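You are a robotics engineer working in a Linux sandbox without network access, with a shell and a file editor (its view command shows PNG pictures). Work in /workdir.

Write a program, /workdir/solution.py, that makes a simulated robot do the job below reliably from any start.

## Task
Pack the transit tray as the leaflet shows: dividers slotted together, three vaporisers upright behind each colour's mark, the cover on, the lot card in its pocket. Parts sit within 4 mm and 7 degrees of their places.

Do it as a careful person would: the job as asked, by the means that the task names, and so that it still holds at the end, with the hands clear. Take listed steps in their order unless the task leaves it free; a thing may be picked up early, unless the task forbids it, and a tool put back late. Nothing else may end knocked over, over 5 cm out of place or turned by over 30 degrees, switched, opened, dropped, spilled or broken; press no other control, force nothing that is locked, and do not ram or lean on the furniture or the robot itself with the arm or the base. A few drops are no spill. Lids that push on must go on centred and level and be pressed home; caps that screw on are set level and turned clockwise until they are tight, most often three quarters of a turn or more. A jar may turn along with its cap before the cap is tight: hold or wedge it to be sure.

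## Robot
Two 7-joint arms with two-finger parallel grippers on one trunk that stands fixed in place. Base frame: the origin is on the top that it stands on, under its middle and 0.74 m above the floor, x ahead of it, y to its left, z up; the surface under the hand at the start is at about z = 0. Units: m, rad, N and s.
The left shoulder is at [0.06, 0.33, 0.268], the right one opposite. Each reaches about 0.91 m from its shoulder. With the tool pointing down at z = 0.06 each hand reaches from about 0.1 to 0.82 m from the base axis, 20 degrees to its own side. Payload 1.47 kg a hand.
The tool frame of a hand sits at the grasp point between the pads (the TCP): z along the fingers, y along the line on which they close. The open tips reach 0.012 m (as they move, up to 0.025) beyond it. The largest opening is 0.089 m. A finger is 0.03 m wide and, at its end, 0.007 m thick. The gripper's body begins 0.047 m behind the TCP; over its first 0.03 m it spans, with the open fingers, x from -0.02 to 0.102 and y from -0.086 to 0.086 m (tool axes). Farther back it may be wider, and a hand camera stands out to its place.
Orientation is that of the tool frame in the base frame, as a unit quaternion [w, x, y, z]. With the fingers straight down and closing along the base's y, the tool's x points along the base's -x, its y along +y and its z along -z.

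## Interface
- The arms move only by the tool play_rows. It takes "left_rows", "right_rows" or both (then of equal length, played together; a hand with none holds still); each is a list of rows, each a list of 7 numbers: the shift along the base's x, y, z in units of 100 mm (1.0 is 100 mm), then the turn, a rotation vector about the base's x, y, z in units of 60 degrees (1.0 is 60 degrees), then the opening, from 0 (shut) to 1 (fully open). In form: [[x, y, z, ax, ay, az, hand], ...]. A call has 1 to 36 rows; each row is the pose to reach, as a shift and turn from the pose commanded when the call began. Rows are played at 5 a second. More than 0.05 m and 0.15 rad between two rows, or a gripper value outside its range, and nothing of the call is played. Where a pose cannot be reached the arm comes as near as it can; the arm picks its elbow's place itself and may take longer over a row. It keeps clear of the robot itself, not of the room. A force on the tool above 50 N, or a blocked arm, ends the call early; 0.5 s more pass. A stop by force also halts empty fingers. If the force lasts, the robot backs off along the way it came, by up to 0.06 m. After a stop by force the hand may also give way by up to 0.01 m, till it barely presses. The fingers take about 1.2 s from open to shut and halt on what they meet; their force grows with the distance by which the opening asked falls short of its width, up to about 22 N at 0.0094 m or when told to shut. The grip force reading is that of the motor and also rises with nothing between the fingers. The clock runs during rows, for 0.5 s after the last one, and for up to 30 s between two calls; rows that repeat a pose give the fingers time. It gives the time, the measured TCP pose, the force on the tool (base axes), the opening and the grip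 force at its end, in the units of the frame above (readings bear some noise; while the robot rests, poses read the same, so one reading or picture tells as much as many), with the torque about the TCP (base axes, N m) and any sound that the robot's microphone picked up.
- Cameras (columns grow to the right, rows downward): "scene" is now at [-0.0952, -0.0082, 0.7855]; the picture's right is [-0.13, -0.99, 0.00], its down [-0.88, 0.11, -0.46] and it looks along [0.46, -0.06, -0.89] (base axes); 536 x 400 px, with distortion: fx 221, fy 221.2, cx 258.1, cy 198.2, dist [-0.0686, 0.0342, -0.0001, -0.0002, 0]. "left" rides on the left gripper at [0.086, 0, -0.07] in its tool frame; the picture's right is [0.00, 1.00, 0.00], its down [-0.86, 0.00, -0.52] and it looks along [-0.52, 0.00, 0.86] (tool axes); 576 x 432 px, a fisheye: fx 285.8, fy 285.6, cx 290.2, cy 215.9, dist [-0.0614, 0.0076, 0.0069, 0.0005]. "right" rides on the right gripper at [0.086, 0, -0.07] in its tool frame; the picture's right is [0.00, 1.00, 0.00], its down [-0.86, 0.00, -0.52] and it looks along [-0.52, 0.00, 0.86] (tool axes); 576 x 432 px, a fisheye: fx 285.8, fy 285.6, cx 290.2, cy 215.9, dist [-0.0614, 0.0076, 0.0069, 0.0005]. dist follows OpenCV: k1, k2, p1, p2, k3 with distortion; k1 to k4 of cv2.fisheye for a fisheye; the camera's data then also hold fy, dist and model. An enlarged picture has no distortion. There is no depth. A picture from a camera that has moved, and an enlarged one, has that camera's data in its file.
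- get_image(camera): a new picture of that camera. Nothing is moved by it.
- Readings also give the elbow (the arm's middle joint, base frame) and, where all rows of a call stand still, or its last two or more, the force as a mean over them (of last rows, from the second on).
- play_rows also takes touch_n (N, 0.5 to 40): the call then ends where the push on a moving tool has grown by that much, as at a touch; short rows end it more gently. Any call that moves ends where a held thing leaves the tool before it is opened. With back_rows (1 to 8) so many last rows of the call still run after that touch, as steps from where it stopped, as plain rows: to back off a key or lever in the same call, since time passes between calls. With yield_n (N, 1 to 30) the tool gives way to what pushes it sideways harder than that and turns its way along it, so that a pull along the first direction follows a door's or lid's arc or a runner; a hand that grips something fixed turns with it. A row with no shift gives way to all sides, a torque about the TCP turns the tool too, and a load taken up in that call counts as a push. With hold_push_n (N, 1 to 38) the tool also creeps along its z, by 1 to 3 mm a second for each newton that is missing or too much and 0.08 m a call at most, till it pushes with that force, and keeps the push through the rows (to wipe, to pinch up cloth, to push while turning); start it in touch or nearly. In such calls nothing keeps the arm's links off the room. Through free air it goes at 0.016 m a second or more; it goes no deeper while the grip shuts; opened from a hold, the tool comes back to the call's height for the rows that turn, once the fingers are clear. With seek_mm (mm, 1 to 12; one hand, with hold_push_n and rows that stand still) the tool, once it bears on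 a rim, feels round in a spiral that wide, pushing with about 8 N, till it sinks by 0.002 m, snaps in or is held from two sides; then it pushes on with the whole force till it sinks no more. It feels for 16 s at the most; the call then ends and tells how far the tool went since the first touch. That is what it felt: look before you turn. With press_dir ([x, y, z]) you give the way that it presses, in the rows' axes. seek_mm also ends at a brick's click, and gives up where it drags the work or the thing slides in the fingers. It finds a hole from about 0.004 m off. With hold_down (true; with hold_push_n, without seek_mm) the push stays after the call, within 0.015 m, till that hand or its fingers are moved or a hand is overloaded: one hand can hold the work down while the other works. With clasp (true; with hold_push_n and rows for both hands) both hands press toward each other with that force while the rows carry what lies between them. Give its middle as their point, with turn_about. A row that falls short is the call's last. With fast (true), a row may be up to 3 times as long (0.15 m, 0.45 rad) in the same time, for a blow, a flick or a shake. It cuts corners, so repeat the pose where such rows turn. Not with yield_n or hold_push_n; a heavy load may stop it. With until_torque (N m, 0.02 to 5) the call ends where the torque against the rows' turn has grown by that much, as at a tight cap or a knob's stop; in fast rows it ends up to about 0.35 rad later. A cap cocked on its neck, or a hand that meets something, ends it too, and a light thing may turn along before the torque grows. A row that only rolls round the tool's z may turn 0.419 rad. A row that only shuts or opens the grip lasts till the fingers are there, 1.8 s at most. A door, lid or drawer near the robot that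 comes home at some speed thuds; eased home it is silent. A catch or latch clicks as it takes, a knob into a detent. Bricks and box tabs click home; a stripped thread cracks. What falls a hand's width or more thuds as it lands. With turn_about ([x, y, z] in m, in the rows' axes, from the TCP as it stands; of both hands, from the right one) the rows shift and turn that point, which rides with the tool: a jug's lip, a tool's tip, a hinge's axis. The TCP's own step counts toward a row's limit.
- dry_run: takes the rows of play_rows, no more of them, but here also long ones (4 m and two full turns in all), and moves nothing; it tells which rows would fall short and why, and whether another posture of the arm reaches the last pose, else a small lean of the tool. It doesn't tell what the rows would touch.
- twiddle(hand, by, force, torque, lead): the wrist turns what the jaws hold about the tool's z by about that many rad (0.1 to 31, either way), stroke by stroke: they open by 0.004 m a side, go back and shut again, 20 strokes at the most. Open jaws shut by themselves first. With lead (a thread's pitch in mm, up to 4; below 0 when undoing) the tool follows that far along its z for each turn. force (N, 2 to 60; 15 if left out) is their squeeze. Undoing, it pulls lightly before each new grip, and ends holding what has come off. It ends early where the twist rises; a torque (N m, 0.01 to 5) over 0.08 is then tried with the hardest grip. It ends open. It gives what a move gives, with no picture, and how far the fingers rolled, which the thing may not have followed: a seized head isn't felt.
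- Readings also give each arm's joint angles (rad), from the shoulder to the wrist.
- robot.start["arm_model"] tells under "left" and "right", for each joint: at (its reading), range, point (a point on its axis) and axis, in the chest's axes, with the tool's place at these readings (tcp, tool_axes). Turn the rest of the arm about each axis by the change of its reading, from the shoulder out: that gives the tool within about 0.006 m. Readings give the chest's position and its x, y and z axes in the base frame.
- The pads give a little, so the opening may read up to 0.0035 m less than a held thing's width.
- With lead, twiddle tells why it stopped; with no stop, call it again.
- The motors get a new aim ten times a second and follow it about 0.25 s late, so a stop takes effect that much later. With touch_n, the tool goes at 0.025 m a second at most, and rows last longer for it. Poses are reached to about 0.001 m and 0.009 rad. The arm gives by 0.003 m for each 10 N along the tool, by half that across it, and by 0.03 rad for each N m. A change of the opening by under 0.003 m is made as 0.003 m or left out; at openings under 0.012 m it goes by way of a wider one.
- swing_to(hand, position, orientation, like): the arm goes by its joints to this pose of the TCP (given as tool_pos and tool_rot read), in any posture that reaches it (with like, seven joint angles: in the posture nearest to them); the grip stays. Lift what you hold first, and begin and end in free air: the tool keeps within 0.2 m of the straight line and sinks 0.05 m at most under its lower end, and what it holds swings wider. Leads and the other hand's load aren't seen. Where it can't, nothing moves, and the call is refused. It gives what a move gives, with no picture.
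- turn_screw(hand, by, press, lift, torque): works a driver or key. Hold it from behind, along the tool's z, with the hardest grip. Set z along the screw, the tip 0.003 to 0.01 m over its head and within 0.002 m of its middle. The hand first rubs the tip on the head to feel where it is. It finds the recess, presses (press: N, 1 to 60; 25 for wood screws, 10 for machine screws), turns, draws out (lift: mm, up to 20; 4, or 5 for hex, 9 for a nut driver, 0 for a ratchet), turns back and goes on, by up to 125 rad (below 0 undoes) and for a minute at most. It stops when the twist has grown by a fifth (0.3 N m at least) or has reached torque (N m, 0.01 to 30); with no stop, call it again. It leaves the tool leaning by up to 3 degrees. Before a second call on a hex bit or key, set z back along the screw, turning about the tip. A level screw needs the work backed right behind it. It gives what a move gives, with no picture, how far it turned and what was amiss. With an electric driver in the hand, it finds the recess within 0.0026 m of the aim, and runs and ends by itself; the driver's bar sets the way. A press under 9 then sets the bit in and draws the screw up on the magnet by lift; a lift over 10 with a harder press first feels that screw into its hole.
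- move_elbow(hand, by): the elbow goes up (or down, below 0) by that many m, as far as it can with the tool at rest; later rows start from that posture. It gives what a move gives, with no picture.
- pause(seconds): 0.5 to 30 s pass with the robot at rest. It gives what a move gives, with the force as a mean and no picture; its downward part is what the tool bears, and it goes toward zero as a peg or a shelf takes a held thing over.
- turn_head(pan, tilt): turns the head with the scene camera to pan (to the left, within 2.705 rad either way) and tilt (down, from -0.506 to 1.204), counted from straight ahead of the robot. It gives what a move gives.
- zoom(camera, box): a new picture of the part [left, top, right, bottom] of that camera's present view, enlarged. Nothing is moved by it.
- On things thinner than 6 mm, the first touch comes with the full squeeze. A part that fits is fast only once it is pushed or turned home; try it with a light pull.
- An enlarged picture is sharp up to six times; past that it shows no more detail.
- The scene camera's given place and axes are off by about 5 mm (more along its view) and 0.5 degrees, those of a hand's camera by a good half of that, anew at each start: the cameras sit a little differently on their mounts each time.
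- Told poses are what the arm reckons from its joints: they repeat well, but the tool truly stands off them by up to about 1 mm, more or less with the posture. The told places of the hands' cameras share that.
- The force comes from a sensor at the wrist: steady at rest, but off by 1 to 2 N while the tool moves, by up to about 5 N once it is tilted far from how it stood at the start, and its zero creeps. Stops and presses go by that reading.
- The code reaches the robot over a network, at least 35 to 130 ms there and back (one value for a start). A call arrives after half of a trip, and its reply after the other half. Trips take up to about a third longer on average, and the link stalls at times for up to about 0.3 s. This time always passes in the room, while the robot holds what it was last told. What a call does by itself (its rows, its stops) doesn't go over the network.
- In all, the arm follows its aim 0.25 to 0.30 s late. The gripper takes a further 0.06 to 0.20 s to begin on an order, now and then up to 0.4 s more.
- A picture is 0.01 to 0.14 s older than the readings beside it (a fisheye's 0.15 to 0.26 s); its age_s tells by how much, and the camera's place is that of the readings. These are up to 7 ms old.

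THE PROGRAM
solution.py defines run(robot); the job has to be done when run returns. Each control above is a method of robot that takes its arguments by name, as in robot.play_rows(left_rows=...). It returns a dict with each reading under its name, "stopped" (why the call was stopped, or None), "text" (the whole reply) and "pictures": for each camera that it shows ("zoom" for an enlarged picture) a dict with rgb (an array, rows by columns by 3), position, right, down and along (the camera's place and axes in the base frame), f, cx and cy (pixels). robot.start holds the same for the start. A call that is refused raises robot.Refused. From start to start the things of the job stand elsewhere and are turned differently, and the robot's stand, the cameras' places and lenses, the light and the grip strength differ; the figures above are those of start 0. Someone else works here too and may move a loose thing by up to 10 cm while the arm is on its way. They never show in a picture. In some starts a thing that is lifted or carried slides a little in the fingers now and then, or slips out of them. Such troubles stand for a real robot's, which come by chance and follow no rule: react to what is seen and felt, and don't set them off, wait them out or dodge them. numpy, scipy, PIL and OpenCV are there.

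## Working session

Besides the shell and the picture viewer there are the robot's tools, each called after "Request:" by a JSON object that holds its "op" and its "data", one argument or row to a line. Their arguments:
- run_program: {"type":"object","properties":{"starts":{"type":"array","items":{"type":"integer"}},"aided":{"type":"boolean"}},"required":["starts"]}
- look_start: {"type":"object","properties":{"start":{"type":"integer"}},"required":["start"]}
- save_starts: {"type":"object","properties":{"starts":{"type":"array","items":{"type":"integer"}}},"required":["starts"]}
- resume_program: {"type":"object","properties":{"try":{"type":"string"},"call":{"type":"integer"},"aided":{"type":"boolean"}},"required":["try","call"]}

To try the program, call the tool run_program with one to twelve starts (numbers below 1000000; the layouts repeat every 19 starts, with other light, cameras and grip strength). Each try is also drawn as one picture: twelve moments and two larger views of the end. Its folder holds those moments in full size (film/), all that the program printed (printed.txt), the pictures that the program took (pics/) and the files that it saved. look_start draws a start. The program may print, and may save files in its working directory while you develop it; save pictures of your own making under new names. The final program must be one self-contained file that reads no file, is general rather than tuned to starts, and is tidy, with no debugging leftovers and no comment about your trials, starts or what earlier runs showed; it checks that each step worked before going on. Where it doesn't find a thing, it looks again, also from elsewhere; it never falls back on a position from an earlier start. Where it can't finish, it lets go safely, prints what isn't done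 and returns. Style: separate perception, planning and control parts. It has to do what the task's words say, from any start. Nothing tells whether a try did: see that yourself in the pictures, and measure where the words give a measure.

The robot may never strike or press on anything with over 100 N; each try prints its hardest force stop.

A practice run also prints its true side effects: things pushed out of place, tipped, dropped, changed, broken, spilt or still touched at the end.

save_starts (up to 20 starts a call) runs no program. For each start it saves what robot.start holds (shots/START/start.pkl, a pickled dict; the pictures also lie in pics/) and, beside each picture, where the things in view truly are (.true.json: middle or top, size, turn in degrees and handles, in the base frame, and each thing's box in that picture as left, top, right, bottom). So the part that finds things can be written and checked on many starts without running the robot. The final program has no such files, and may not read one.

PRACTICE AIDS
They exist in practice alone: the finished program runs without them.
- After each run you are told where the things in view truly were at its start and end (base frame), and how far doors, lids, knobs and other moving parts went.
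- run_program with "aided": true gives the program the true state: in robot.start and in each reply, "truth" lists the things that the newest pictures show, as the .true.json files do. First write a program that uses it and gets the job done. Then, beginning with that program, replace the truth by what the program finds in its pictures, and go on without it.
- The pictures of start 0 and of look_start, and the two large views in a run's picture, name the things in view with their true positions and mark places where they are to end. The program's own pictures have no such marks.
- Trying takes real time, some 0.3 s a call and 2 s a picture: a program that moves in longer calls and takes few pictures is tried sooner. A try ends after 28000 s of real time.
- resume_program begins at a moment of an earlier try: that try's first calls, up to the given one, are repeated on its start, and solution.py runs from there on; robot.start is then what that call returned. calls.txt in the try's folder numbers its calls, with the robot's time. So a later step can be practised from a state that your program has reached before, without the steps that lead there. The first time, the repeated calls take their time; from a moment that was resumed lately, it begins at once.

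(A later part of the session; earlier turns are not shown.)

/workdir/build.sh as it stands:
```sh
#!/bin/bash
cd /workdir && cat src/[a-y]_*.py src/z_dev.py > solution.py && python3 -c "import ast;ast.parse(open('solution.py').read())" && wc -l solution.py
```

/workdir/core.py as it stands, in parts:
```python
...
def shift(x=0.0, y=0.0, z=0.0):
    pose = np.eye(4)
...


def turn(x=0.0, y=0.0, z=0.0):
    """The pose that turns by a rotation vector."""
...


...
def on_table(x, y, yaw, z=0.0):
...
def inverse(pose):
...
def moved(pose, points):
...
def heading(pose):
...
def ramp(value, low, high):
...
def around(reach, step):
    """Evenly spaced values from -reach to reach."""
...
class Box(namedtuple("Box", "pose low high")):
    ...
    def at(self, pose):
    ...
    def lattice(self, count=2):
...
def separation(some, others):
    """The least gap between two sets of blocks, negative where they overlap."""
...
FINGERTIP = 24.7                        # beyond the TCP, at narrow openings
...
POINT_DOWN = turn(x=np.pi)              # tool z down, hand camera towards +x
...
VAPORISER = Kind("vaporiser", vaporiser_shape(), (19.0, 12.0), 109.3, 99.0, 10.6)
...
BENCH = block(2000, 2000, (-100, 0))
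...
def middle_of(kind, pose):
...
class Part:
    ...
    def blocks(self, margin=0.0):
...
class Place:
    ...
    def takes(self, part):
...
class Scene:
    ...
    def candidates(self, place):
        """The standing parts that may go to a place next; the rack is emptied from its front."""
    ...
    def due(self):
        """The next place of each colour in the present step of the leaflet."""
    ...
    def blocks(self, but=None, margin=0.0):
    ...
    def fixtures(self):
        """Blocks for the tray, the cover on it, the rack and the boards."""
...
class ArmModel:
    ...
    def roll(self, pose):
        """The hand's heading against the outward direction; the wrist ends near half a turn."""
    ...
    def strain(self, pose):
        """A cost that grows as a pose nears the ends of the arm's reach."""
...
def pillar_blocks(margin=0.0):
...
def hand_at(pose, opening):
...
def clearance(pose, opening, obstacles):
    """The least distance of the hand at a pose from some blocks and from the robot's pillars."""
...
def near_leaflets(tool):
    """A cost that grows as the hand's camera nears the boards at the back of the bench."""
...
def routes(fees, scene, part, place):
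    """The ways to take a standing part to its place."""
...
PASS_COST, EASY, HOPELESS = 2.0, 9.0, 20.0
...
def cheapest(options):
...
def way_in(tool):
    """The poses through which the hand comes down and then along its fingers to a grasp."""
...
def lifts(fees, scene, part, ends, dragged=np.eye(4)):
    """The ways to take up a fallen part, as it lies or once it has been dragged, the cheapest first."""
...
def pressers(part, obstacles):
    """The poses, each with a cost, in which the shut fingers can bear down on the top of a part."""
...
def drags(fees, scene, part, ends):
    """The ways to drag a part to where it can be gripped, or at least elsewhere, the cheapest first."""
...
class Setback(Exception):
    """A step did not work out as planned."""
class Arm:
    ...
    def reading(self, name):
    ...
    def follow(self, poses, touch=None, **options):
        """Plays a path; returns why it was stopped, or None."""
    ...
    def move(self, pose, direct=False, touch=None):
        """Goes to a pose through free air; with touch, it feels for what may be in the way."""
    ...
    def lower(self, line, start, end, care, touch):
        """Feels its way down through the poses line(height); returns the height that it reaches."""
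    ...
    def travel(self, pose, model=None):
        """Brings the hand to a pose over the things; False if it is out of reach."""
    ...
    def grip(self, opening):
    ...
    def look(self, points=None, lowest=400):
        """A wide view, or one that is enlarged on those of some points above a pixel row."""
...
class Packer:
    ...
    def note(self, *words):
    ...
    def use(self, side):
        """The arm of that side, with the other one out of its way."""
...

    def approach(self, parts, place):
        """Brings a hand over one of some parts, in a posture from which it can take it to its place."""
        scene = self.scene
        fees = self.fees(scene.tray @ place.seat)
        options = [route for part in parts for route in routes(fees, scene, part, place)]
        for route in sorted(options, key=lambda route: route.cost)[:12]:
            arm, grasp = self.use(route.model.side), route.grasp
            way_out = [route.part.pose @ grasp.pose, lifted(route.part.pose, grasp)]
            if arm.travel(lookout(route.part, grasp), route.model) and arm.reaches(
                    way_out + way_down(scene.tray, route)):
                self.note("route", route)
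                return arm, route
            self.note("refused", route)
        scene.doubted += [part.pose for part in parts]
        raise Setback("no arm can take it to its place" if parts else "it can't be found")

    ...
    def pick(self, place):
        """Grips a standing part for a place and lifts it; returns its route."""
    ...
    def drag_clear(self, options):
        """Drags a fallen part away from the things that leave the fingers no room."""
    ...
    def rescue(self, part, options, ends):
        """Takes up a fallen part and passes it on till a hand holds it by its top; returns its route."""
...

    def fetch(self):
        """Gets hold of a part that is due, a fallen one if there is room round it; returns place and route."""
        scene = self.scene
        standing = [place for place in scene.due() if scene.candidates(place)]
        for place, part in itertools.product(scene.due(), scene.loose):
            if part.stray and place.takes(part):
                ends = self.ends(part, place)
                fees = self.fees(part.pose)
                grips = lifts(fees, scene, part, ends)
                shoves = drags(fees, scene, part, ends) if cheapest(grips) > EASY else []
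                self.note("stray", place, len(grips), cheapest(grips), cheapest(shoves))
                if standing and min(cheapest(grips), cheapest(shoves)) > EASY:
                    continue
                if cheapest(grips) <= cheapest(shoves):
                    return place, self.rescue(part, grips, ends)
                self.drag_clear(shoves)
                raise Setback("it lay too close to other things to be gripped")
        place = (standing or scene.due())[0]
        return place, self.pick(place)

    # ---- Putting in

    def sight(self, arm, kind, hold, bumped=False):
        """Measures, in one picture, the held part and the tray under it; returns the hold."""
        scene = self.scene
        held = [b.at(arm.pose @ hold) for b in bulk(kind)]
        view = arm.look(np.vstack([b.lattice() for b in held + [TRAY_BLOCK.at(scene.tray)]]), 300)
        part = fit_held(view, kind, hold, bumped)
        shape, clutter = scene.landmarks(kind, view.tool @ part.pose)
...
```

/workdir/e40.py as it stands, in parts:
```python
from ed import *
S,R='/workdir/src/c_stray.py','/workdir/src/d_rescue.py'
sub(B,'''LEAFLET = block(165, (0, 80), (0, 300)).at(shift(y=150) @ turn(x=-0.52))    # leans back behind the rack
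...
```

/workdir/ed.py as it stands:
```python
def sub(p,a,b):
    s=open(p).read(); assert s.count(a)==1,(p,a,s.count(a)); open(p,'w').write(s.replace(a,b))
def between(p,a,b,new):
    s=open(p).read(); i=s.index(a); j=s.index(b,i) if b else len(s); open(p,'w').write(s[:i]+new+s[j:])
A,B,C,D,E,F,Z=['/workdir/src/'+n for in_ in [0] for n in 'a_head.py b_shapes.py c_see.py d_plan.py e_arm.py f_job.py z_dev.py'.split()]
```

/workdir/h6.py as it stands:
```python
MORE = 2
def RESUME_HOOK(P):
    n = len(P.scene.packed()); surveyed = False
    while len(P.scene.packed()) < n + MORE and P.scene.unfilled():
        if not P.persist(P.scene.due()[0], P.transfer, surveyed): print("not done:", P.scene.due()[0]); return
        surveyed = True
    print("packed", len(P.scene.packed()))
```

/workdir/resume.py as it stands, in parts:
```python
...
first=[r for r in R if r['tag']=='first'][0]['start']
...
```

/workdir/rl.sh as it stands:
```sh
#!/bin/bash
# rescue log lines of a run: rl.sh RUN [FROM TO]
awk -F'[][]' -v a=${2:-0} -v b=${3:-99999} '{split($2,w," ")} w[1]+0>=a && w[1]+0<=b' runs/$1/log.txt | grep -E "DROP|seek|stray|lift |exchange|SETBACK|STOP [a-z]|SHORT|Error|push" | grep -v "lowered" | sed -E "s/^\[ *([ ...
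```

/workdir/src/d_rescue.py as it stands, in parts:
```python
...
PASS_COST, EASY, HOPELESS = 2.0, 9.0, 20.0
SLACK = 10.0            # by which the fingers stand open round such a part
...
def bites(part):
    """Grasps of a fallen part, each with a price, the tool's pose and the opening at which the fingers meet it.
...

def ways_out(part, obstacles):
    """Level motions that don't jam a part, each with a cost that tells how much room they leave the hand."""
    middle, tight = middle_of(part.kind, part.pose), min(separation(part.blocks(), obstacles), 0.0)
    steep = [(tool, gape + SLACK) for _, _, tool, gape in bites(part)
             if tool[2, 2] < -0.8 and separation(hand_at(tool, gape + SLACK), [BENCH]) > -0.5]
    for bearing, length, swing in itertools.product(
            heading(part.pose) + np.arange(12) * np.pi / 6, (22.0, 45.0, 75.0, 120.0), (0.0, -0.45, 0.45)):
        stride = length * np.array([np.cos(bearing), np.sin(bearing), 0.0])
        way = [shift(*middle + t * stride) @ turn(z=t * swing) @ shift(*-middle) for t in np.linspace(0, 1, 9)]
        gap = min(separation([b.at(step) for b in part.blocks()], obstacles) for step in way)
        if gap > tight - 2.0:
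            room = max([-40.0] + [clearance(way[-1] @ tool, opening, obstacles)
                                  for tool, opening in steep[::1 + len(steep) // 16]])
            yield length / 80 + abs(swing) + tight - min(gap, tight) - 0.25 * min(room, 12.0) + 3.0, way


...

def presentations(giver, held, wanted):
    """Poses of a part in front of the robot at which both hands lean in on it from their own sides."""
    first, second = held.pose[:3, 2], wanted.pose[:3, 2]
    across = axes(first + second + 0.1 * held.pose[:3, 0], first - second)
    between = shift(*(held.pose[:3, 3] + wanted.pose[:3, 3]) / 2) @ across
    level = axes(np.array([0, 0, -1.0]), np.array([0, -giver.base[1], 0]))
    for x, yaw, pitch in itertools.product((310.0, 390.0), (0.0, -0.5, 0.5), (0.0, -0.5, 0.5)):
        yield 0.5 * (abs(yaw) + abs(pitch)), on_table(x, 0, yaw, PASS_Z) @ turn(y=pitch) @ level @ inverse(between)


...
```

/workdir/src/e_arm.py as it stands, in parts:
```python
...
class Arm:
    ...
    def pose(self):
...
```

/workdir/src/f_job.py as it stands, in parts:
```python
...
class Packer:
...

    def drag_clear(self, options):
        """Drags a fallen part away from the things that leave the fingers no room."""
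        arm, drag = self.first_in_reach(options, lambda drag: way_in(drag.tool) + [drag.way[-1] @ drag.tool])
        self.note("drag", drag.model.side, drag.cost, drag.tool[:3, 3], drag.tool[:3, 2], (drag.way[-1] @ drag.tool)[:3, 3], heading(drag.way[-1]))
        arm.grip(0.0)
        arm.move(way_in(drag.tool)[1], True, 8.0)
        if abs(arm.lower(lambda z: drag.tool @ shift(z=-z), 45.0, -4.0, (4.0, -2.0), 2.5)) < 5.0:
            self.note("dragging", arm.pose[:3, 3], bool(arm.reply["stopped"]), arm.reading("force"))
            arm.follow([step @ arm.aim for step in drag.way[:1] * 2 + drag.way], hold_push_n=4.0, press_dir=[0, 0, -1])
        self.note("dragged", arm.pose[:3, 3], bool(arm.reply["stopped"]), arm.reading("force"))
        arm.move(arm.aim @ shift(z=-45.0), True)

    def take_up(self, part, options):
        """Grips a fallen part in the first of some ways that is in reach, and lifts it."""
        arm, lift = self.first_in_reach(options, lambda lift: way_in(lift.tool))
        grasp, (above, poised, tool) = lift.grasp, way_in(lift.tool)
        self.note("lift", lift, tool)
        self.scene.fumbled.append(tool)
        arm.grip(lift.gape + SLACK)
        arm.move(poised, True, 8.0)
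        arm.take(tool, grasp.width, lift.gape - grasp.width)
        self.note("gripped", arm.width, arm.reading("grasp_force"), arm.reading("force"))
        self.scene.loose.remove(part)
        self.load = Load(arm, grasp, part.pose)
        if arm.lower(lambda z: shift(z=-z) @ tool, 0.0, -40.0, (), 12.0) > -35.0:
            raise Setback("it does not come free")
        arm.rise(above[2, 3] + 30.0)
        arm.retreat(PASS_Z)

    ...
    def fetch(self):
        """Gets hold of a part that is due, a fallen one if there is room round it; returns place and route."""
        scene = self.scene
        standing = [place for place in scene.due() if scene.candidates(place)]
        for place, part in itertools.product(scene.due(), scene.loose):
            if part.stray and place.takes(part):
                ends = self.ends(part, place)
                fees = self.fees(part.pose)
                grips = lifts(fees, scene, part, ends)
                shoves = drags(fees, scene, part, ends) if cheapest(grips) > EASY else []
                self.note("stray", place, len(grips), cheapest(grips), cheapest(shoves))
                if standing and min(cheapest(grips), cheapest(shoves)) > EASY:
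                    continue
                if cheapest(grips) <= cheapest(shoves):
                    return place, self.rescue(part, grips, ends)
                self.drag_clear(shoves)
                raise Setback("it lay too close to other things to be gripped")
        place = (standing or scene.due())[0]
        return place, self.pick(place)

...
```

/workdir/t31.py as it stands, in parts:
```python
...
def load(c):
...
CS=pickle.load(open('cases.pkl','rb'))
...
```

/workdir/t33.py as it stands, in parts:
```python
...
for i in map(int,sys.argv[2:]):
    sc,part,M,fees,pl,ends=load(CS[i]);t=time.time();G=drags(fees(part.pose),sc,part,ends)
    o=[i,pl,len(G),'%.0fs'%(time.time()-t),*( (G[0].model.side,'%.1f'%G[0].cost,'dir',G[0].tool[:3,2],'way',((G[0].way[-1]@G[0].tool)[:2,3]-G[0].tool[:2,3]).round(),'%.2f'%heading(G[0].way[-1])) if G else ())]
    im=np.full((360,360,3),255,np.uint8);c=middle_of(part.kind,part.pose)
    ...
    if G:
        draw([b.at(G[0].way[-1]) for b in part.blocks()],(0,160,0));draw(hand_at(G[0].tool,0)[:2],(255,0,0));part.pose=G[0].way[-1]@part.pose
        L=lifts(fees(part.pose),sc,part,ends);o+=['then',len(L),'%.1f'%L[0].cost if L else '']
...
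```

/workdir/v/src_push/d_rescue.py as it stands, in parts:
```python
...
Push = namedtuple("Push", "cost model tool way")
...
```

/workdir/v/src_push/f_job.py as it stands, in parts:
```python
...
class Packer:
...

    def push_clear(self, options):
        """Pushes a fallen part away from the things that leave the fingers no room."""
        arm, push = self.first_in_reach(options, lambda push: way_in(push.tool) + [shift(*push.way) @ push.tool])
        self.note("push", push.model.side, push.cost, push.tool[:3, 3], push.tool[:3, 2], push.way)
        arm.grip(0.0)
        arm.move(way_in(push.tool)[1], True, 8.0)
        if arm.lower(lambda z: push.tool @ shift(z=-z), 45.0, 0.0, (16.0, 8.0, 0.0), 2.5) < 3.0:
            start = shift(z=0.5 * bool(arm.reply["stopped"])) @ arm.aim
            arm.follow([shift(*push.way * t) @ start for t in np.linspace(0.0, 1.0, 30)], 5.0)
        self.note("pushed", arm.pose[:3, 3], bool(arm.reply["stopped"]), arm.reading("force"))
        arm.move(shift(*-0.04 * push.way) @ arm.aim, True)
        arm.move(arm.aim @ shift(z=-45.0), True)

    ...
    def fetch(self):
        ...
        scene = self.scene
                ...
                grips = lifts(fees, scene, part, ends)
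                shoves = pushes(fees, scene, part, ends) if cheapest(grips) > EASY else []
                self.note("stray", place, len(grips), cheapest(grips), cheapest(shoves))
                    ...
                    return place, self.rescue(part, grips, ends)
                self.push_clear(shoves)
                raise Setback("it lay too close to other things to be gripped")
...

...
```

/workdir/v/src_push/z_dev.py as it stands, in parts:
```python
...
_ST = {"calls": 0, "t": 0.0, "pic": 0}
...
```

View /workdir/v/m.png

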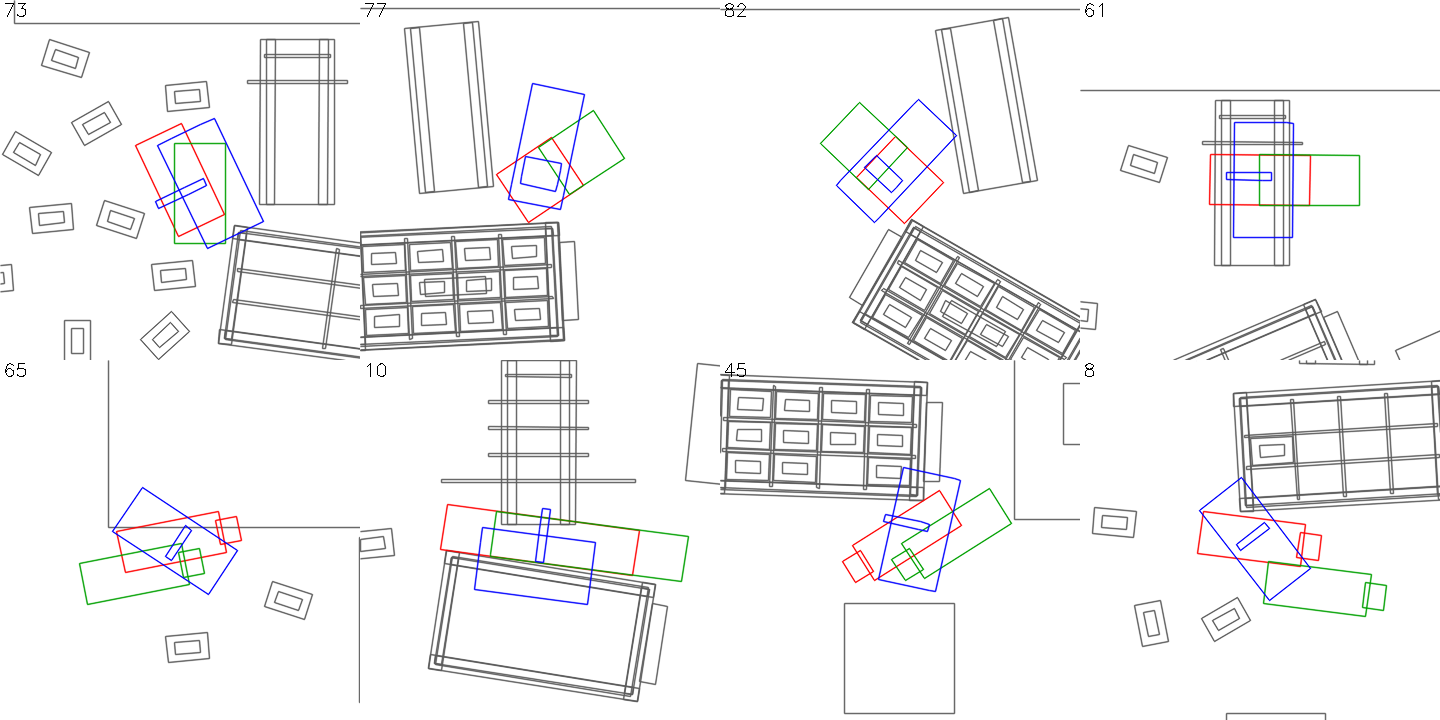

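```bash
cd /workdir && python3 - <<'E'
from ed import *
between(F,'    def fetch(self):','    # ---- Putting in','''    def fetch(self):
        """Gets hold of a part that is due, a fallen one if there is room round it; returns place and route."""
        scene = self.scene
        standing = next((place for place in scene.due() if self.options(scene.candidates(place), place)), None)
        for place, part in itertools.product(scene.due(), scene.loose):
            if part.stray and place.takes(part):
                ends, fees = self.ends(part, place), self.fees(part.pose)
                grips = lifts(fees, scene, part, ends)
                self.note("stray", place, len(grips), cheapest(grips))
                if cheapest(grips) > EASY and standing:
                    continue
                pulls = drags(fees, scene, part, ends) if cheapest(grips) > EASY else []
                if cheapest(grips) <= cheapest(pulls):
                    return place, self.rescue(part, grips, ends)
                self.drag_clear(pulls)
                raise Setback("it lay too close to other things to be gripped")
        place = standing or scene.due()[0]
        return place, self.pick(place)

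''')
sub(F,'''    def approach(self, parts, place):
        """Brings a hand over one of some parts, in a posture from which it can take it to its place."""
        scene = self.scene
        fees = self.fees(scene.tray @ place.seat)
        options = [route for part in parts for route in routes(fees, scene, part, place)]
        for route in sorted(options, key=lambda route: route.cost)[:12]:
''','''    def options(self, parts, place):
        """The ways to take one of some standing parts to a place, the cheapest first."""
        fees = self.fees(self.scene.tray @ place.seat)
        return sorted((route for part in parts for route in routes(fees, self.scene, part, place)),
                      key=lambda route: route.cost)

    def approach(self, parts, place):
        """Brings a hand over one of some parts, in a posture from which it can take it to its place."""
        scene = self.scene
        for route in self.options(parts, place)[:12]:
''')
E
sed -i 's/^MORE = .*/MORE = 1/' h6.py; sed -i 's/|push"/|push|drag"/' rl.sh; python3 resume.py 028_start17 301 h6.py
```

```text
2500 solution.py
resume at call 301
```

Request:
{"op": "resume_program", "data": {
  "try": "028_start17",
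  "call": 301,
  "aided": true
}}

```text
start 17: the program ran to its end; ended at 701 s after 86 calls; force stops 0; side effects: none; picture: runs/029_start17/film.png
truly, at the start (base frame, m): transit tray middle [0.279, -0.306, 0.019], turned -98.0 degrees; long divider middle [0.382, -0.27, 0.027], turned -90.0 degrees; long divider middle [0.406, -0.27, 0.027], turned -90.0 degrees; short divider middle [0.43, -0.27, 0.027], turned -90.0 degrees; short divider middle [0.454, -0.27, 0.027], turned -90.0 degrees; short divider middle [0.478, -0.27, 0.027], turned -90.0 degrees; lot card middle [0.502, -0.27, 0.03], turned -90.0 degrees; pink vaporiser middle [0.497, -0.059, 0.055], turned -106.0 degrees; pink vaporiser middle [0.353, -0.047, 0.055], turned -77.0 degrees; pink vaporiser middle [0.124, 0.045, 0.055], turned -100.0 degrees; orange vaporiser middle [0.411, -0.025, 0.055], turned -119.0 degrees; orange vaporiser middle [0.104, -0.232, 0.055], turned -73.0 degrees; orange vaporiser middle [0.241, -0.071, 0.055], turned 175.0 degrees; white vaporiser middle [0.246, -0.151, 0.055], turned -52.0 degrees; white vaporiser middle [0.463, -0.171, 0.055], turned -87.0 degrees; white vaporiser middle [0.351, -0.11, 0.055], turned -105.0 degrees
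truly, at the end (base frame, m): transit tray middle [0.28, -0.308, 0.019], turned -98.0 degrees; long divider middle [0.295, -0.303, 0.027], turned -98.0 degrees; long divider middle [0.267, -0.299, 0.027], turned -98.0 degrees; short divider middle [0.281, -0.301, 0.027], turned -8.0 degrees; short divider middle [0.388, -0.163, 0.001], turned -154.0 degrees; short divider middle [0.288, -0.259, 0.027], turned -8.0 degrees; lot card middle [0.5, -0.27, 0.03], turned -90.0 degrees; pink vaporiser middle [0.497, -0.059, 0.055], turned -106.0 degrees; pink vaporiser middle [0.353, -0.047, 0.055], turned -77.0 degrees; pink vaporiser middle [0.124, 0.045, 0.055], turned -100.0 degrees; orange vaporiser middle [0.411, -0.025, 0.055], turned -119.0 degrees; orange vaporiser middle [0.104, -0.232, 0.055], turned -73.0 degrees; orange vaporiser middle [0.241, -0.071, 0.055], turned 175.0 degrees; white vaporiser middle [0.246, -0.151, 0.055], turned -52.0 degrees; white vaporiser middle [0.463, -0.171, 0.055], turned -87.0 degrees; white vaporiser middle [0.351, -0.11, 0.055], turned -105.0 degrees
packed 4
```

```bash
cd /workdir && sed -i 's/^MORE = .*/MORE = 2/' h6.py; python3 resume.py 028_start17 301 h6.py
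```

```text
2500 solution.py
resume at call 301
```

Request:
{"op": "resume_program", "data": {
  "try": "028_start17",
  "call": 301,
  "aided": true
}}

```text
start 17: the program ran to its end; ended at 1577 s after 544 calls; force stops 0; side effects: none; picture: runs/030_start17/film.png
truly, at the start (base frame, m): transit tray middle [0.279, -0.306, 0.019], turned -98.0 degrees; long divider middle [0.382, -0.27, 0.027], turned -90.0 degrees; long divider middle [0.406, -0.27, 0.027], turned -90.0 degrees; short divider middle [0.43, -0.27, 0.027], turned -90.0 degrees; short divider middle [0.454, -0.27, 0.027], turned -90.0 degrees; short divider middle [0.478, -0.27, 0.027], turned -90.0 degrees; lot card middle [0.502, -0.27, 0.03], turned -90.0 degrees; pink vaporiser middle [0.497, -0.059, 0.055], turned -106.0 degrees; pink vaporiser middle [0.353, -0.047, 0.055], turned -77.0 degrees; pink vaporiser middle [0.124, 0.045, 0.055], turned -100.0 degrees; orange vaporiser middle [0.411, -0.025, 0.055], turned -119.0 degrees; orange vaporiser middle [0.104, -0.232, 0.055], turned -73.0 degrees; orange vaporiser middle [0.241, -0.071, 0.055], turned 175.0 degrees; white vaporiser middle [0.246, -0.151, 0.055], turned -52.0 degrees; white vaporiser middle [0.463, -0.171, 0.055], turned -87.0 degrees; white vaporiser middle [0.351, -0.11, 0.055], turned -105.0 degrees
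truly, at the end (base frame, m): transit tray middle [0.28, -0.308, 0.019], turned -98.0 degrees; long divider middle [0.295, -0.303, 0.027], turned -98.0 degrees; long divider middle [0.267, -0.299, 0.027], turned -98.0 degrees; short divider middle [0.281, -0.301, 0.027], turned -8.0 degrees; short divider middle [0.387, -0.165, 0.001], turned -155.0 degrees; short divider middle [0.288, -0.259, 0.027], turned -8.0 degrees; lot card middle [0.501, -0.27, 0.03], turned -90.0 degrees; pink vaporiser middle [0.497, -0.059, 0.055], turned -106.0 degrees; pink vaporiser middle [0.353, -0.047, 0.055], turned -77.0 degrees; pink vaporiser middle [0.124, 0.045, 0.055], turned -100.0 degrees; orange vaporiser middle [0.411, -0.025, 0.055], turned -119.0 degrees; orange vaporiser middle [0.104, -0.232, 0.055], turned -73.0 degrees; orange vaporiser middle [0.241, -0.071, 0.055], turned 175.0 degrees; white vaporiser middle [0.246, -0.151, 0.055], turned -52.0 degrees; white vaporiser middle [0.463, -0.171, 0.055], turned -87.0 degrees; white vaporiser middle [0.351, -0.11, 0.055], turned -105.0 degrees
short divider: it lay too close to other things to be gripped
short divider: it lay too close to other things to be gripped
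short divider: it lay too close to other things to be gripped
short divider: it lay too close to other things to be gripped
short divider: it lay too close to other things to be gripped
short divider: it lay too close to other things to be gripped
short divider: it lay too close to other things to be gripped
short divider: it lay too close to other things to be gripped
not done: short divider
```

```bash
cd /workdir; ./rl.sh 030_start17 0 9999 220; tail -3 runs/030_start17/log.txt
```

```text
354 seek short divider 4 mid [ 387.6 -163.5 1.1] z [0.43, -0.9, -0.01] fg 1 mm 6 deg q 0.95 (TRUE, [0.4, 0.5, -0.1], tilt, 90, vs 91)
354 stray short divider 0 inf
387 stray short divider 0 inf
392 drag right 9.5 [ 374.4 -166.8 31.4] [-0.2 0.4 -0.9] [ 361.8 -178.9 31.4] -0.5
395 dragging [ 374.2 -167.2 30.9] True [-1.4 0.3 1. ]
396 dragged [ 363.1 -179.3 30.7] False [0.1 0.3 2.9]
397 SETBACK it lay too close to other things to be gripped
451 seek short divider 4 mid [ 387.3 -163.5 1.3] z [0.43, -0.9, 0.0] fg 2 mm 5 deg q 0.92 (TRUE, [0.7, 0.5, -0.3], tilt, 90, vs 90)
451 stray short divider 0 inf
456 drag right 9.2 [ 374.1 -166.7 31.4] [-0.2 0.4 -0.9] [ 361.6 -178.8 31.4] -0.5
459 dragging [ 374.1 -166.5 30.9] True [-1.2 0. 1.2]
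460 dragged [ 363.6 -178.3 30.5] False [0.2 1.3 4.3]
461 SETBACK it lay too close to other things to be gripped
515 seek short divider 4 mid [ 387.3 -164. 1.3] z [0.43, -0.9, -0.0] fg 1 mm 1 deg q 0.97 (TRUE, [0.7, 0.0, -0.3], tilt, 90, vs 90)
515 stray short divider 0 inf
520 drag right 9.4 [ 374.1 -167.2 31.4] [-0.2 0.4 -0.9] [ 361.5 -179.2 31.4] -0.5
523 dragging [ 374.4 -166.8 31. ] True [-1.5 -0.3 1.1]
524 dragged [ 362.5 -178.5 30.9] False [0.1 0.6 2.8]
525 SETBACK it lay too close to other things to be gripped
579 seek short divider 4 mid [ 387.4 -164.2 1.1] z [0.43, -0.9, -0.0] fg 2 mm 175 deg q 0.98 (TRUE, [0.6, 0.2, -0.1], tilt, 90, vs 90)
579 stray short divider 0 inf
584 drag right 9.1 [ 374.2 -167.4 31.4] [-0.2 0.4 -0.9] [ 361.6 -179.4 31.4] -0.5
587 dragging [ 374.1 -166.9 30.8] True [-1.6 0.7 0.8]
588 dragged [ 363.9 -179.1 30.6] False [-0.2 1.3 3.6]
589 SETBACK it lay too close to other things to be gripped
643 seek short divider 4 mid [ 387.2 -164.5 1.1] z [0.42, -0.91, -0.01] fg 1 mm 5 deg q 0.92 (TRUE, [0.8, 0.5, -0.1], tilt, 90, vs 90)
643 stray short divider 0 inf
648 drag right 9.1 [ 374. -167.6 31.4] [-0.2 0.4 -0.9] [ 361.3 -179.6 31.4] -0.5
651 dragging [ 374.2 -168.3 30.6] True [-1.8 0. 0.9]
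652 dragged [ 362. -179.6 30.7] False [-0.9 0.9 2.7]
653 SETBACK it lay too close to other things to be gripped
707 seek short divider 4 mid [ 387.1 -164.6 1.1] z [0.42, -0.91, -0.01] fg 1 mm 6 deg q 0.90 (TRUE, [0.9, 0.6, -0.1], tilt, 90, vs 91)
707 stray short divider 0 inf
712 drag right 9.2 [ 373.9 -167.7 31.4] [-0.2 0.4 -0.9] [ 361.2 -179.6 31.4] -0.5
715 dragging [ 373.8 -167.3 30.7] True [-1.1 0.2 0.8]
716 dragged [ 361.5 -180.1 30.7] False [-0.1 -0.5 3.3]
717 SETBACK it lay too close to other things to be gripped
771 seek short divider 4 mid [ 387. -165.1 1.3] z [0.42, -0.91, -0.01] fg 1 mm 1 deg q 0.96 (TRUE, [-0.0, 0.1, -0.3], tilt, 90, vs 91)
771 stray short divider 0 inf
776 drag right 9.1 [ 372.5 -168.7 31.4] [-0.2 0.4 -0.9] [ 359.7 -180. 31.4] -0.5
779 dragging [ 372.5 -167.9 30.9] True [-1.8 0.1 1.4]
780 dragged [ 360.5 -180. 30.7] False [0.1 0.6 3.5]
781 SETBACK it lay too close to other things to be gripped
835 seek short divider 4 mid [ 386.8 -165.1 1. ] z [0.42, -0.91, -0.0] fg 1 mm 5 deg q 0.97 (TRUE, [0.2, 0.1, -0.0], tilt, 90, vs 90)
835 stray short divider 0 inf
840 drag right 9.3 [ 372.3 -168.8 31.4] [-0.2 0.4 -0.9] [ 359.5 -180.1 31.4] -0.5
843 dragging [ 372.3 -168.3 31. ] True [-1.1 0.3 1.7]
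844 dragged [ 360.4 -179.9 30.6] False [0. 0.6 4. ]
845 SETBACK it lay too close to other things to be gripped
[ 844 1575.3] dragged [ 360.4 -179.9   30.6] False [0.  0.6 4. ]
[ 845 1576.6] SETBACK it lay too close to other things to be gripped
[ 845 1576.6] end; real 1233 s
```

```bash
cd /workdir && ls runs | tail -3 && cat > t48.py <<'E'
from t31 import *
sc,part,M,fees,pl,ends=load(CS[73]);ob=sc.blocks(but=part)+sc.fixtures()+pillar_blocks()
for c,t in sorted(pressers(part,ob),key=lambda c:c[0]):
    if t[2,2]<-0.97: print('%.1f'%c,t[:3,3],t[:3,2],'%.0f'%np.degrees(heading(t)),'gap %.1f'%min(clearance(p,0.0,ob) for p in way_in(t)))
E
python3 t48.py | head -20; grep -rhi "friction\|rubber\|pad" start0/*.txt start0/*.json 2>/dev/null | head
```

```text
028_start30
029_start17
030_start17
2.0 [ 382.58 -154.88   29.79] [-0.09  0.18 -0.98] -64 gap 3.3
2.7 [ 369.95 -160.92   29.79] [-0.09  0.18 -0.98] -64 gap 2.6
2.8 [ 377.43 -160.52   29.79] [ 0.07  0.19 -0.98] -109 gap 2.3
2.8 [ 377.43 -160.52   29.79] [ 0.07  0.19 -0.98] 71 gap 2.3
3.7 [ 372.33 -169.11   28.2 ] [-0.19  0.07 -0.98] -109 gap -0.5
```

```bash
cd /workdir && cat > h9.py <<'E'
def RESUME_HOOK(P):
    sc = P.scene; arm = P.use("right")
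    mid = np.array([387.6, -163.5, 2.6]); yaw0 = np.radians(-154)
    def where():
        arm.look()
        t = [t for t in _ST["truth"] if "short" in t["name"] and t["centre"][2] < 0.01]
        return (t[0]["centre"], t[0]["yaw"]) if t else None
    for lean, force, way, swing in (((0, 0), 4.0, (0, -10), 0), ((0, 0), 12.0, (0, -10), 0), ((0.15, 0), 5.0, (0, -8), 0), ((0, 0.15), 5.0, (0, 8), 0), ((0, 0), 5.0, (0, 0), -0.3)):
        tool = shift(*mid) @ shift(-4, -8) @ turn(z=np.radians(-75)) @ turn(*lean) @ shift(-15 * np.sign(lean[1]), 7 * np.sign(lean[0]), FINGERTIP) @ POINT_DOWN
        arm.travel(way_in(tool)[0]); arm.grip(0.0); a = where()
        arm.move(way_in(tool)[1], True, 8.0)
        z = arm.lower(lambda z: tool @ shift(z=-z), 45.0, -4.0, (4.0, -2.0), 2.5)
        c = moved(arm.aim, (0, 0, FINGERTIP)); F = []
        arm.follow([arm.aim] * 5, hold_push_n=force, press_dir=[0, 0, -1]); F.append(arm.reading("force"))
        arm.follow([shift(*c) @ shift(way[0] * t, way[1] * t) @ turn(z=swing * t) @ shift(*-c) @ arm.aim for t in np.linspace(0, 1, 12)], hold_push_n=force, press_dir=[0, 0, -1]); F.append(arm.reading("force"))
        arm.move(arm.aim @ shift(z=-45.0), True); arm.move(way_in(tool)[0], True)
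        print(lean, force, way, swing, "z %.1f" % z, F, a, where())
E
python3 resume.py 028_start17 301 h9.py
```

```text
2500 solution.py
resume at call 301
```

Request:
{"op": "resume_program", "data": {
  "try": "028_start17",
  "call": 301,
  "aided": true
}}

```text
start 17: the program ran to its end; ended at 588 s after 21 calls; force stops 0; side effects: none; picture: runs/031_start17/film.png
truly, at the start (base frame, m): transit tray middle [0.279, -0.306, 0.019], turned -98.0 degrees; long divider middle [0.382, -0.27, 0.027], turned -90.0 degrees; long divider middle [0.406, -0.27, 0.027], turned -90.0 degrees; short divider middle [0.43, -0.27, 0.027], turned -90.0 degrees; short divider middle [0.454, -0.27, 0.027], turned -90.0 degrees; short divider middle [0.478, -0.27, 0.027], turned -90.0 degrees; lot card middle [0.502, -0.27, 0.03], turned -90.0 degrees; pink vaporiser middle [0.497, -0.059, 0.055], turned -106.0 degrees; pink vaporiser middle [0.353, -0.047, 0.055], turned -77.0 degrees; pink vaporiser middle [0.124, 0.045, 0.055], turned -100.0 degrees; orange vaporiser middle [0.411, -0.025, 0.055], turned -119.0 degrees; orange vaporiser middle [0.104, -0.232, 0.055], turned -73.0 degrees; orange vaporiser middle [0.241, -0.071, 0.055], turned 175.0 degrees; white vaporiser middle [0.246, -0.151, 0.055], turned -52.0 degrees; white vaporiser middle [0.463, -0.171, 0.055], turned -87.0 degrees; white vaporiser middle [0.351, -0.11, 0.055], turned -105.0 degrees
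truly, at the end (base frame, m): transit tray middle [0.28, -0.308, 0.019], turned -98.0 degrees; long divider middle [0.295, -0.303, 0.027], turned -98.0 degrees; long divider middle [0.267, -0.299, 0.027], turned -98.0 degrees; short divider middle [0.281, -0.301, 0.027], turned -8.0 degrees; short divider middle [0.389, -0.164, 0.001], turned -154.0 degrees; short divider middle [0.477, -0.27, 0.027], turned -90.0 degrees; lot card middle [0.501, -0.27, 0.03], turned -90.0 degrees; pink vaporiser middle [0.497, -0.059, 0.055], turned -106.0 degrees; pink vaporiser middle [0.353, -0.047, 0.055], turned -77.0 degrees; pink vaporiser middle [0.124, 0.045, 0.055], turned -100.0 degrees; orange vaporiser middle [0.411, -0.025, 0.055], turned -119.0 degrees; orange vaporiser middle [0.104, -0.232, 0.055], turned -73.0 degrees; orange vaporiser middle [0.241, -0.071, 0.055], turned 175.0 degrees; white vaporiser middle [0.246, -0.151, 0.055], turned -52.0 degrees; white vaporiser middle [0.463, -0.171, 0.055], turned -87.0 degrees; white vaporiser middle [0.351, -0.11, 0.055], turned -105.0 degrees
(0, 0) 4.0 (0, -10) 0 z -0.5 [array([-2. , -0.3,  3. ]), array([-1.2,  2.7,  4.4])] ([0.388, -0.163, 0.001], -154.0) ([0.388, -0.163, 0.001], -154.0)
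<run_path>.Setback: the right arm was held up: None
```

```bash
cd /workdir && cp v/src_push/d_rescue.py v/src_push/e_arm.py src/ && python3 - <<'E'
from ed import *
S,R='/workdir/src/c_stray.py','/workdir/src/d_rescue.py'
old=open('/workdir/v/src_push/f_job.py').read()
push=old[old.index('    def push_clear('):old.index('    def take_up')]
between(F,'    def drag_clear(','    def take_up',push)
between(R,'def ways_out(','def presentations','''def flanks(part):
    """A frame low in the middle of each of the four sides of a part, with x into it."""
    middle, along = middle_of(part.kind, part.pose), part.pose[:3, 2 if part.kind is VAPORISER else 0]
    corners = np.vstack([b.lattice() for b in part.blocks()])
    z = max(corners[:, 2].min(), 0.0) + min(0.4 * np.ptp(corners[:, 2]), 8.0)
    sides = [on_table(*middle[:2], np.arctan2(along[1], along[0]) + k * np.pi / 2, z) for k in range(4)]
    return [side @ shift(moved(inverse(side), corners)[:, 0].min()) for side in sides]


def pushers(part, obstacles, side):
    """The poses, each with a cost, in which the shut fingers stand behind a side of a part."""
    height = np.vstack([b.lattice() for b in part.blocks()])[:, 2].max() - side[2, 3]
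    for quarter, ahead, across, aside in itertools.product(
            range(4), (0.0, 0.2, 0.45), (0.0, -0.2, 0.2, -0.45, 0.45), (0.0, -7.0, 7.0)):
        lean, (deep, wide) = turn(across) @ turn(y=ahead), np.roll((15.0, 7.0), quarter)
        edge = moved(lean, np.linspace((deep, -wide, 0), (deep, wide, 0), 9))       # that leads
        edge = edge[edge[:, 2] <= edge[:, 2].min() + height]
        tool = (side @ shift(-edge[0, 0] - 3.0 - height * np.tan(ahead), aside - edge[:, 1].mean(), -edge[:, 2].min())
                @ lean @ turn(z=quarter * np.pi / 2) @ shift(z=FINGERTIP) @ POINT_DOWN)
        gap = min(clearance(pose, 0.0, obstacles) for pose in way_in(tool))
        if gap > 0.0 and separation(hand_at(tool, 0.0), part.blocks()) > 0.0:
            yield 0.12 * abs(aside) + 2 * ahead + 3 * abs(across) + 2 * ramp(gap, 8.0, 0.0) + near_leaflets(tool), tool


def ways_out(part, obstacles, side):
    """Level shifts off a side of a part that don't jam it, each with a cost that tells what room they make."""
    tight = min(separation(part.blocks(), obstacles), 0.0)
    steep = [(tool, gape + SLACK) for _, _, tool, gape in bites(part)
             if tool[2, 2] < -0.8 and separation(hand_at(tool, gape + SLACK), [BENCH]) > -0.5]
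    for drift, length in itertools.product(around(0.31, 0.15), (22.0, 40.0, 65.0, 95.0, 130.0)):
        way = (side @ turn(z=drift))[:3, 0] * length
        gap = min(separation([b.at(shift(*way * t)) for b in part.blocks()], obstacles) for t in np.linspace(0.1, 1, 7))
        if gap > tight - 3.0:
            room = max([-40.0] + [clearance(shift(*way) @ tool, opening, obstacles)
                                  for tool, opening in steep[::1 + len(steep) // 16]])
            yield length / 80 + 3 * abs(drift) + max(tight - gap, 0.0) + 0.2 * max(15.0 - room, 0.0), way


def pushes(fees, scene, part, ends):
    """The ways to push a part to where it can be gripped, or at least elsewhere, the cheapest first."""
    obstacles, found = scene.blocks(but=part) + scene.fixtures() + pillar_blocks(), []
    for side in flanks(part):
        tools = sorted(pushers(part, obstacles, side), key=lambda choice: choice[0])[:30]
        choices = []
        for price, way in sorted(ways_out(part, obstacles, side), key=lambda choice: choice[0]) if tools else ():
            stroke = way * (1 + 4.0 / np.linalg.norm(way))
            clear = [Push(price + cost, None, tool, stroke) for cost, tool in tools
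                     if all(clearance(shift(*stroke * t) @ tool, 0.0, obstacles) > 0.0 for t in (1.0, 0.67, 0.33))]
            choices += [(way, clear[:10])] if clear else []
            if len(choices) == 2:
                break
        for way, clear in choices:
            after = min(cheapest(lifts(fees, scene, part, ends, shift(*way))), HOPELESS)
            for push, (model, fee) in itertools.product(clear, fees.items()):
                cost = push.cost + after + fee + max(model.strain(shift(*push.way * t) @ push.tool) for t in (0, 1))
                found += [push._replace(cost=cost, model=model)] if np.isfinite(cost) else []
    return sorted(found, key=lambda push: push.cost)


''')
sub(F,"pulls = drags(fees","shoves = pushes(fees")
sub(F,"cheapest(grips) <= cheapest(pulls)","cheapest(grips) <= cheapest(shoves)")
sub(F,"self.drag_clear(pulls)","self.push_clear(shoves)")
E
sed -i "s/G=drags(/G=pushes(/; s/'way',((G\[0\].way\[-1\]@G\[0\].tool)\[:2,3\]-G\[0\].tool\[:2,3\]).round(),'%.2f'%heading(G\[0\].way\[-1\])/'way',G[0].way.round()/; s/b.at(G\[0\].way\[-1\])/b.at(shift(*G[0].way))/; s/part.pose=G\[0\].way\[-1\]@/part.pose=shift(*G[0].way)@/" t33.py
(python3 t33.py v/m1.png 73 77 82 61 18 > v/a.txt 2>&1 & python3 t33.py v/m2.png 65 10 45 8 55 > v/b.txt 2>&1; wait); cat v/a.txt v/b.txt; python3 -c "
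import cv2,numpy as np
cv2.imwrite('v/m.png',np.vstack([cv2.imread('v/m1.png'),cv2.imread('v/m2.png')]))"
```

```text
73 short divider 37 12s right 17.0 dir [-0.03  0.47 -0.88] way [ 11. -23.   0.] then 0 
77 lot card 16 11s right 7.6 dir [-0.57  0.15 -0.81] way [ 24. -37.   0.] then 16 3.0
82 lot card 87 14s left 7.1 dir [-0.3  -0.32 -0.9 ] way [-65. 117.   0.] then 22 3.0
61 short divider 34 12s right 7.5 dir [ 0.    0.2  -0.98] way [ -0. -44.   0.] then 8 6.5
18 white vaporiser 59 10s right 6.8 dir [ 0. -0. -1.] way [15. 67.  0.] then 36 3.1
65 pink vaporiser 30 6s right 26.8 dir [ 0.  0. -1.] way [-10. -98.   0.] then 0 
10 long divider 76 15s left 12.7 dir [-0.  0. -1.] way [ 6. 44.  0.] then 10 7.2
45 white vaporiser 0 6s
8 pink vaporiser 60 12s left 6.2 dir [ 0.03  0.2  -0.98] way [ -37. -129.    0.] then 98 2.8
55 white vaporiser 52 17s right 9.2 dir [-0.46 -0.08 -0.88] way [23. 37.  0.] then 120 2.4
```

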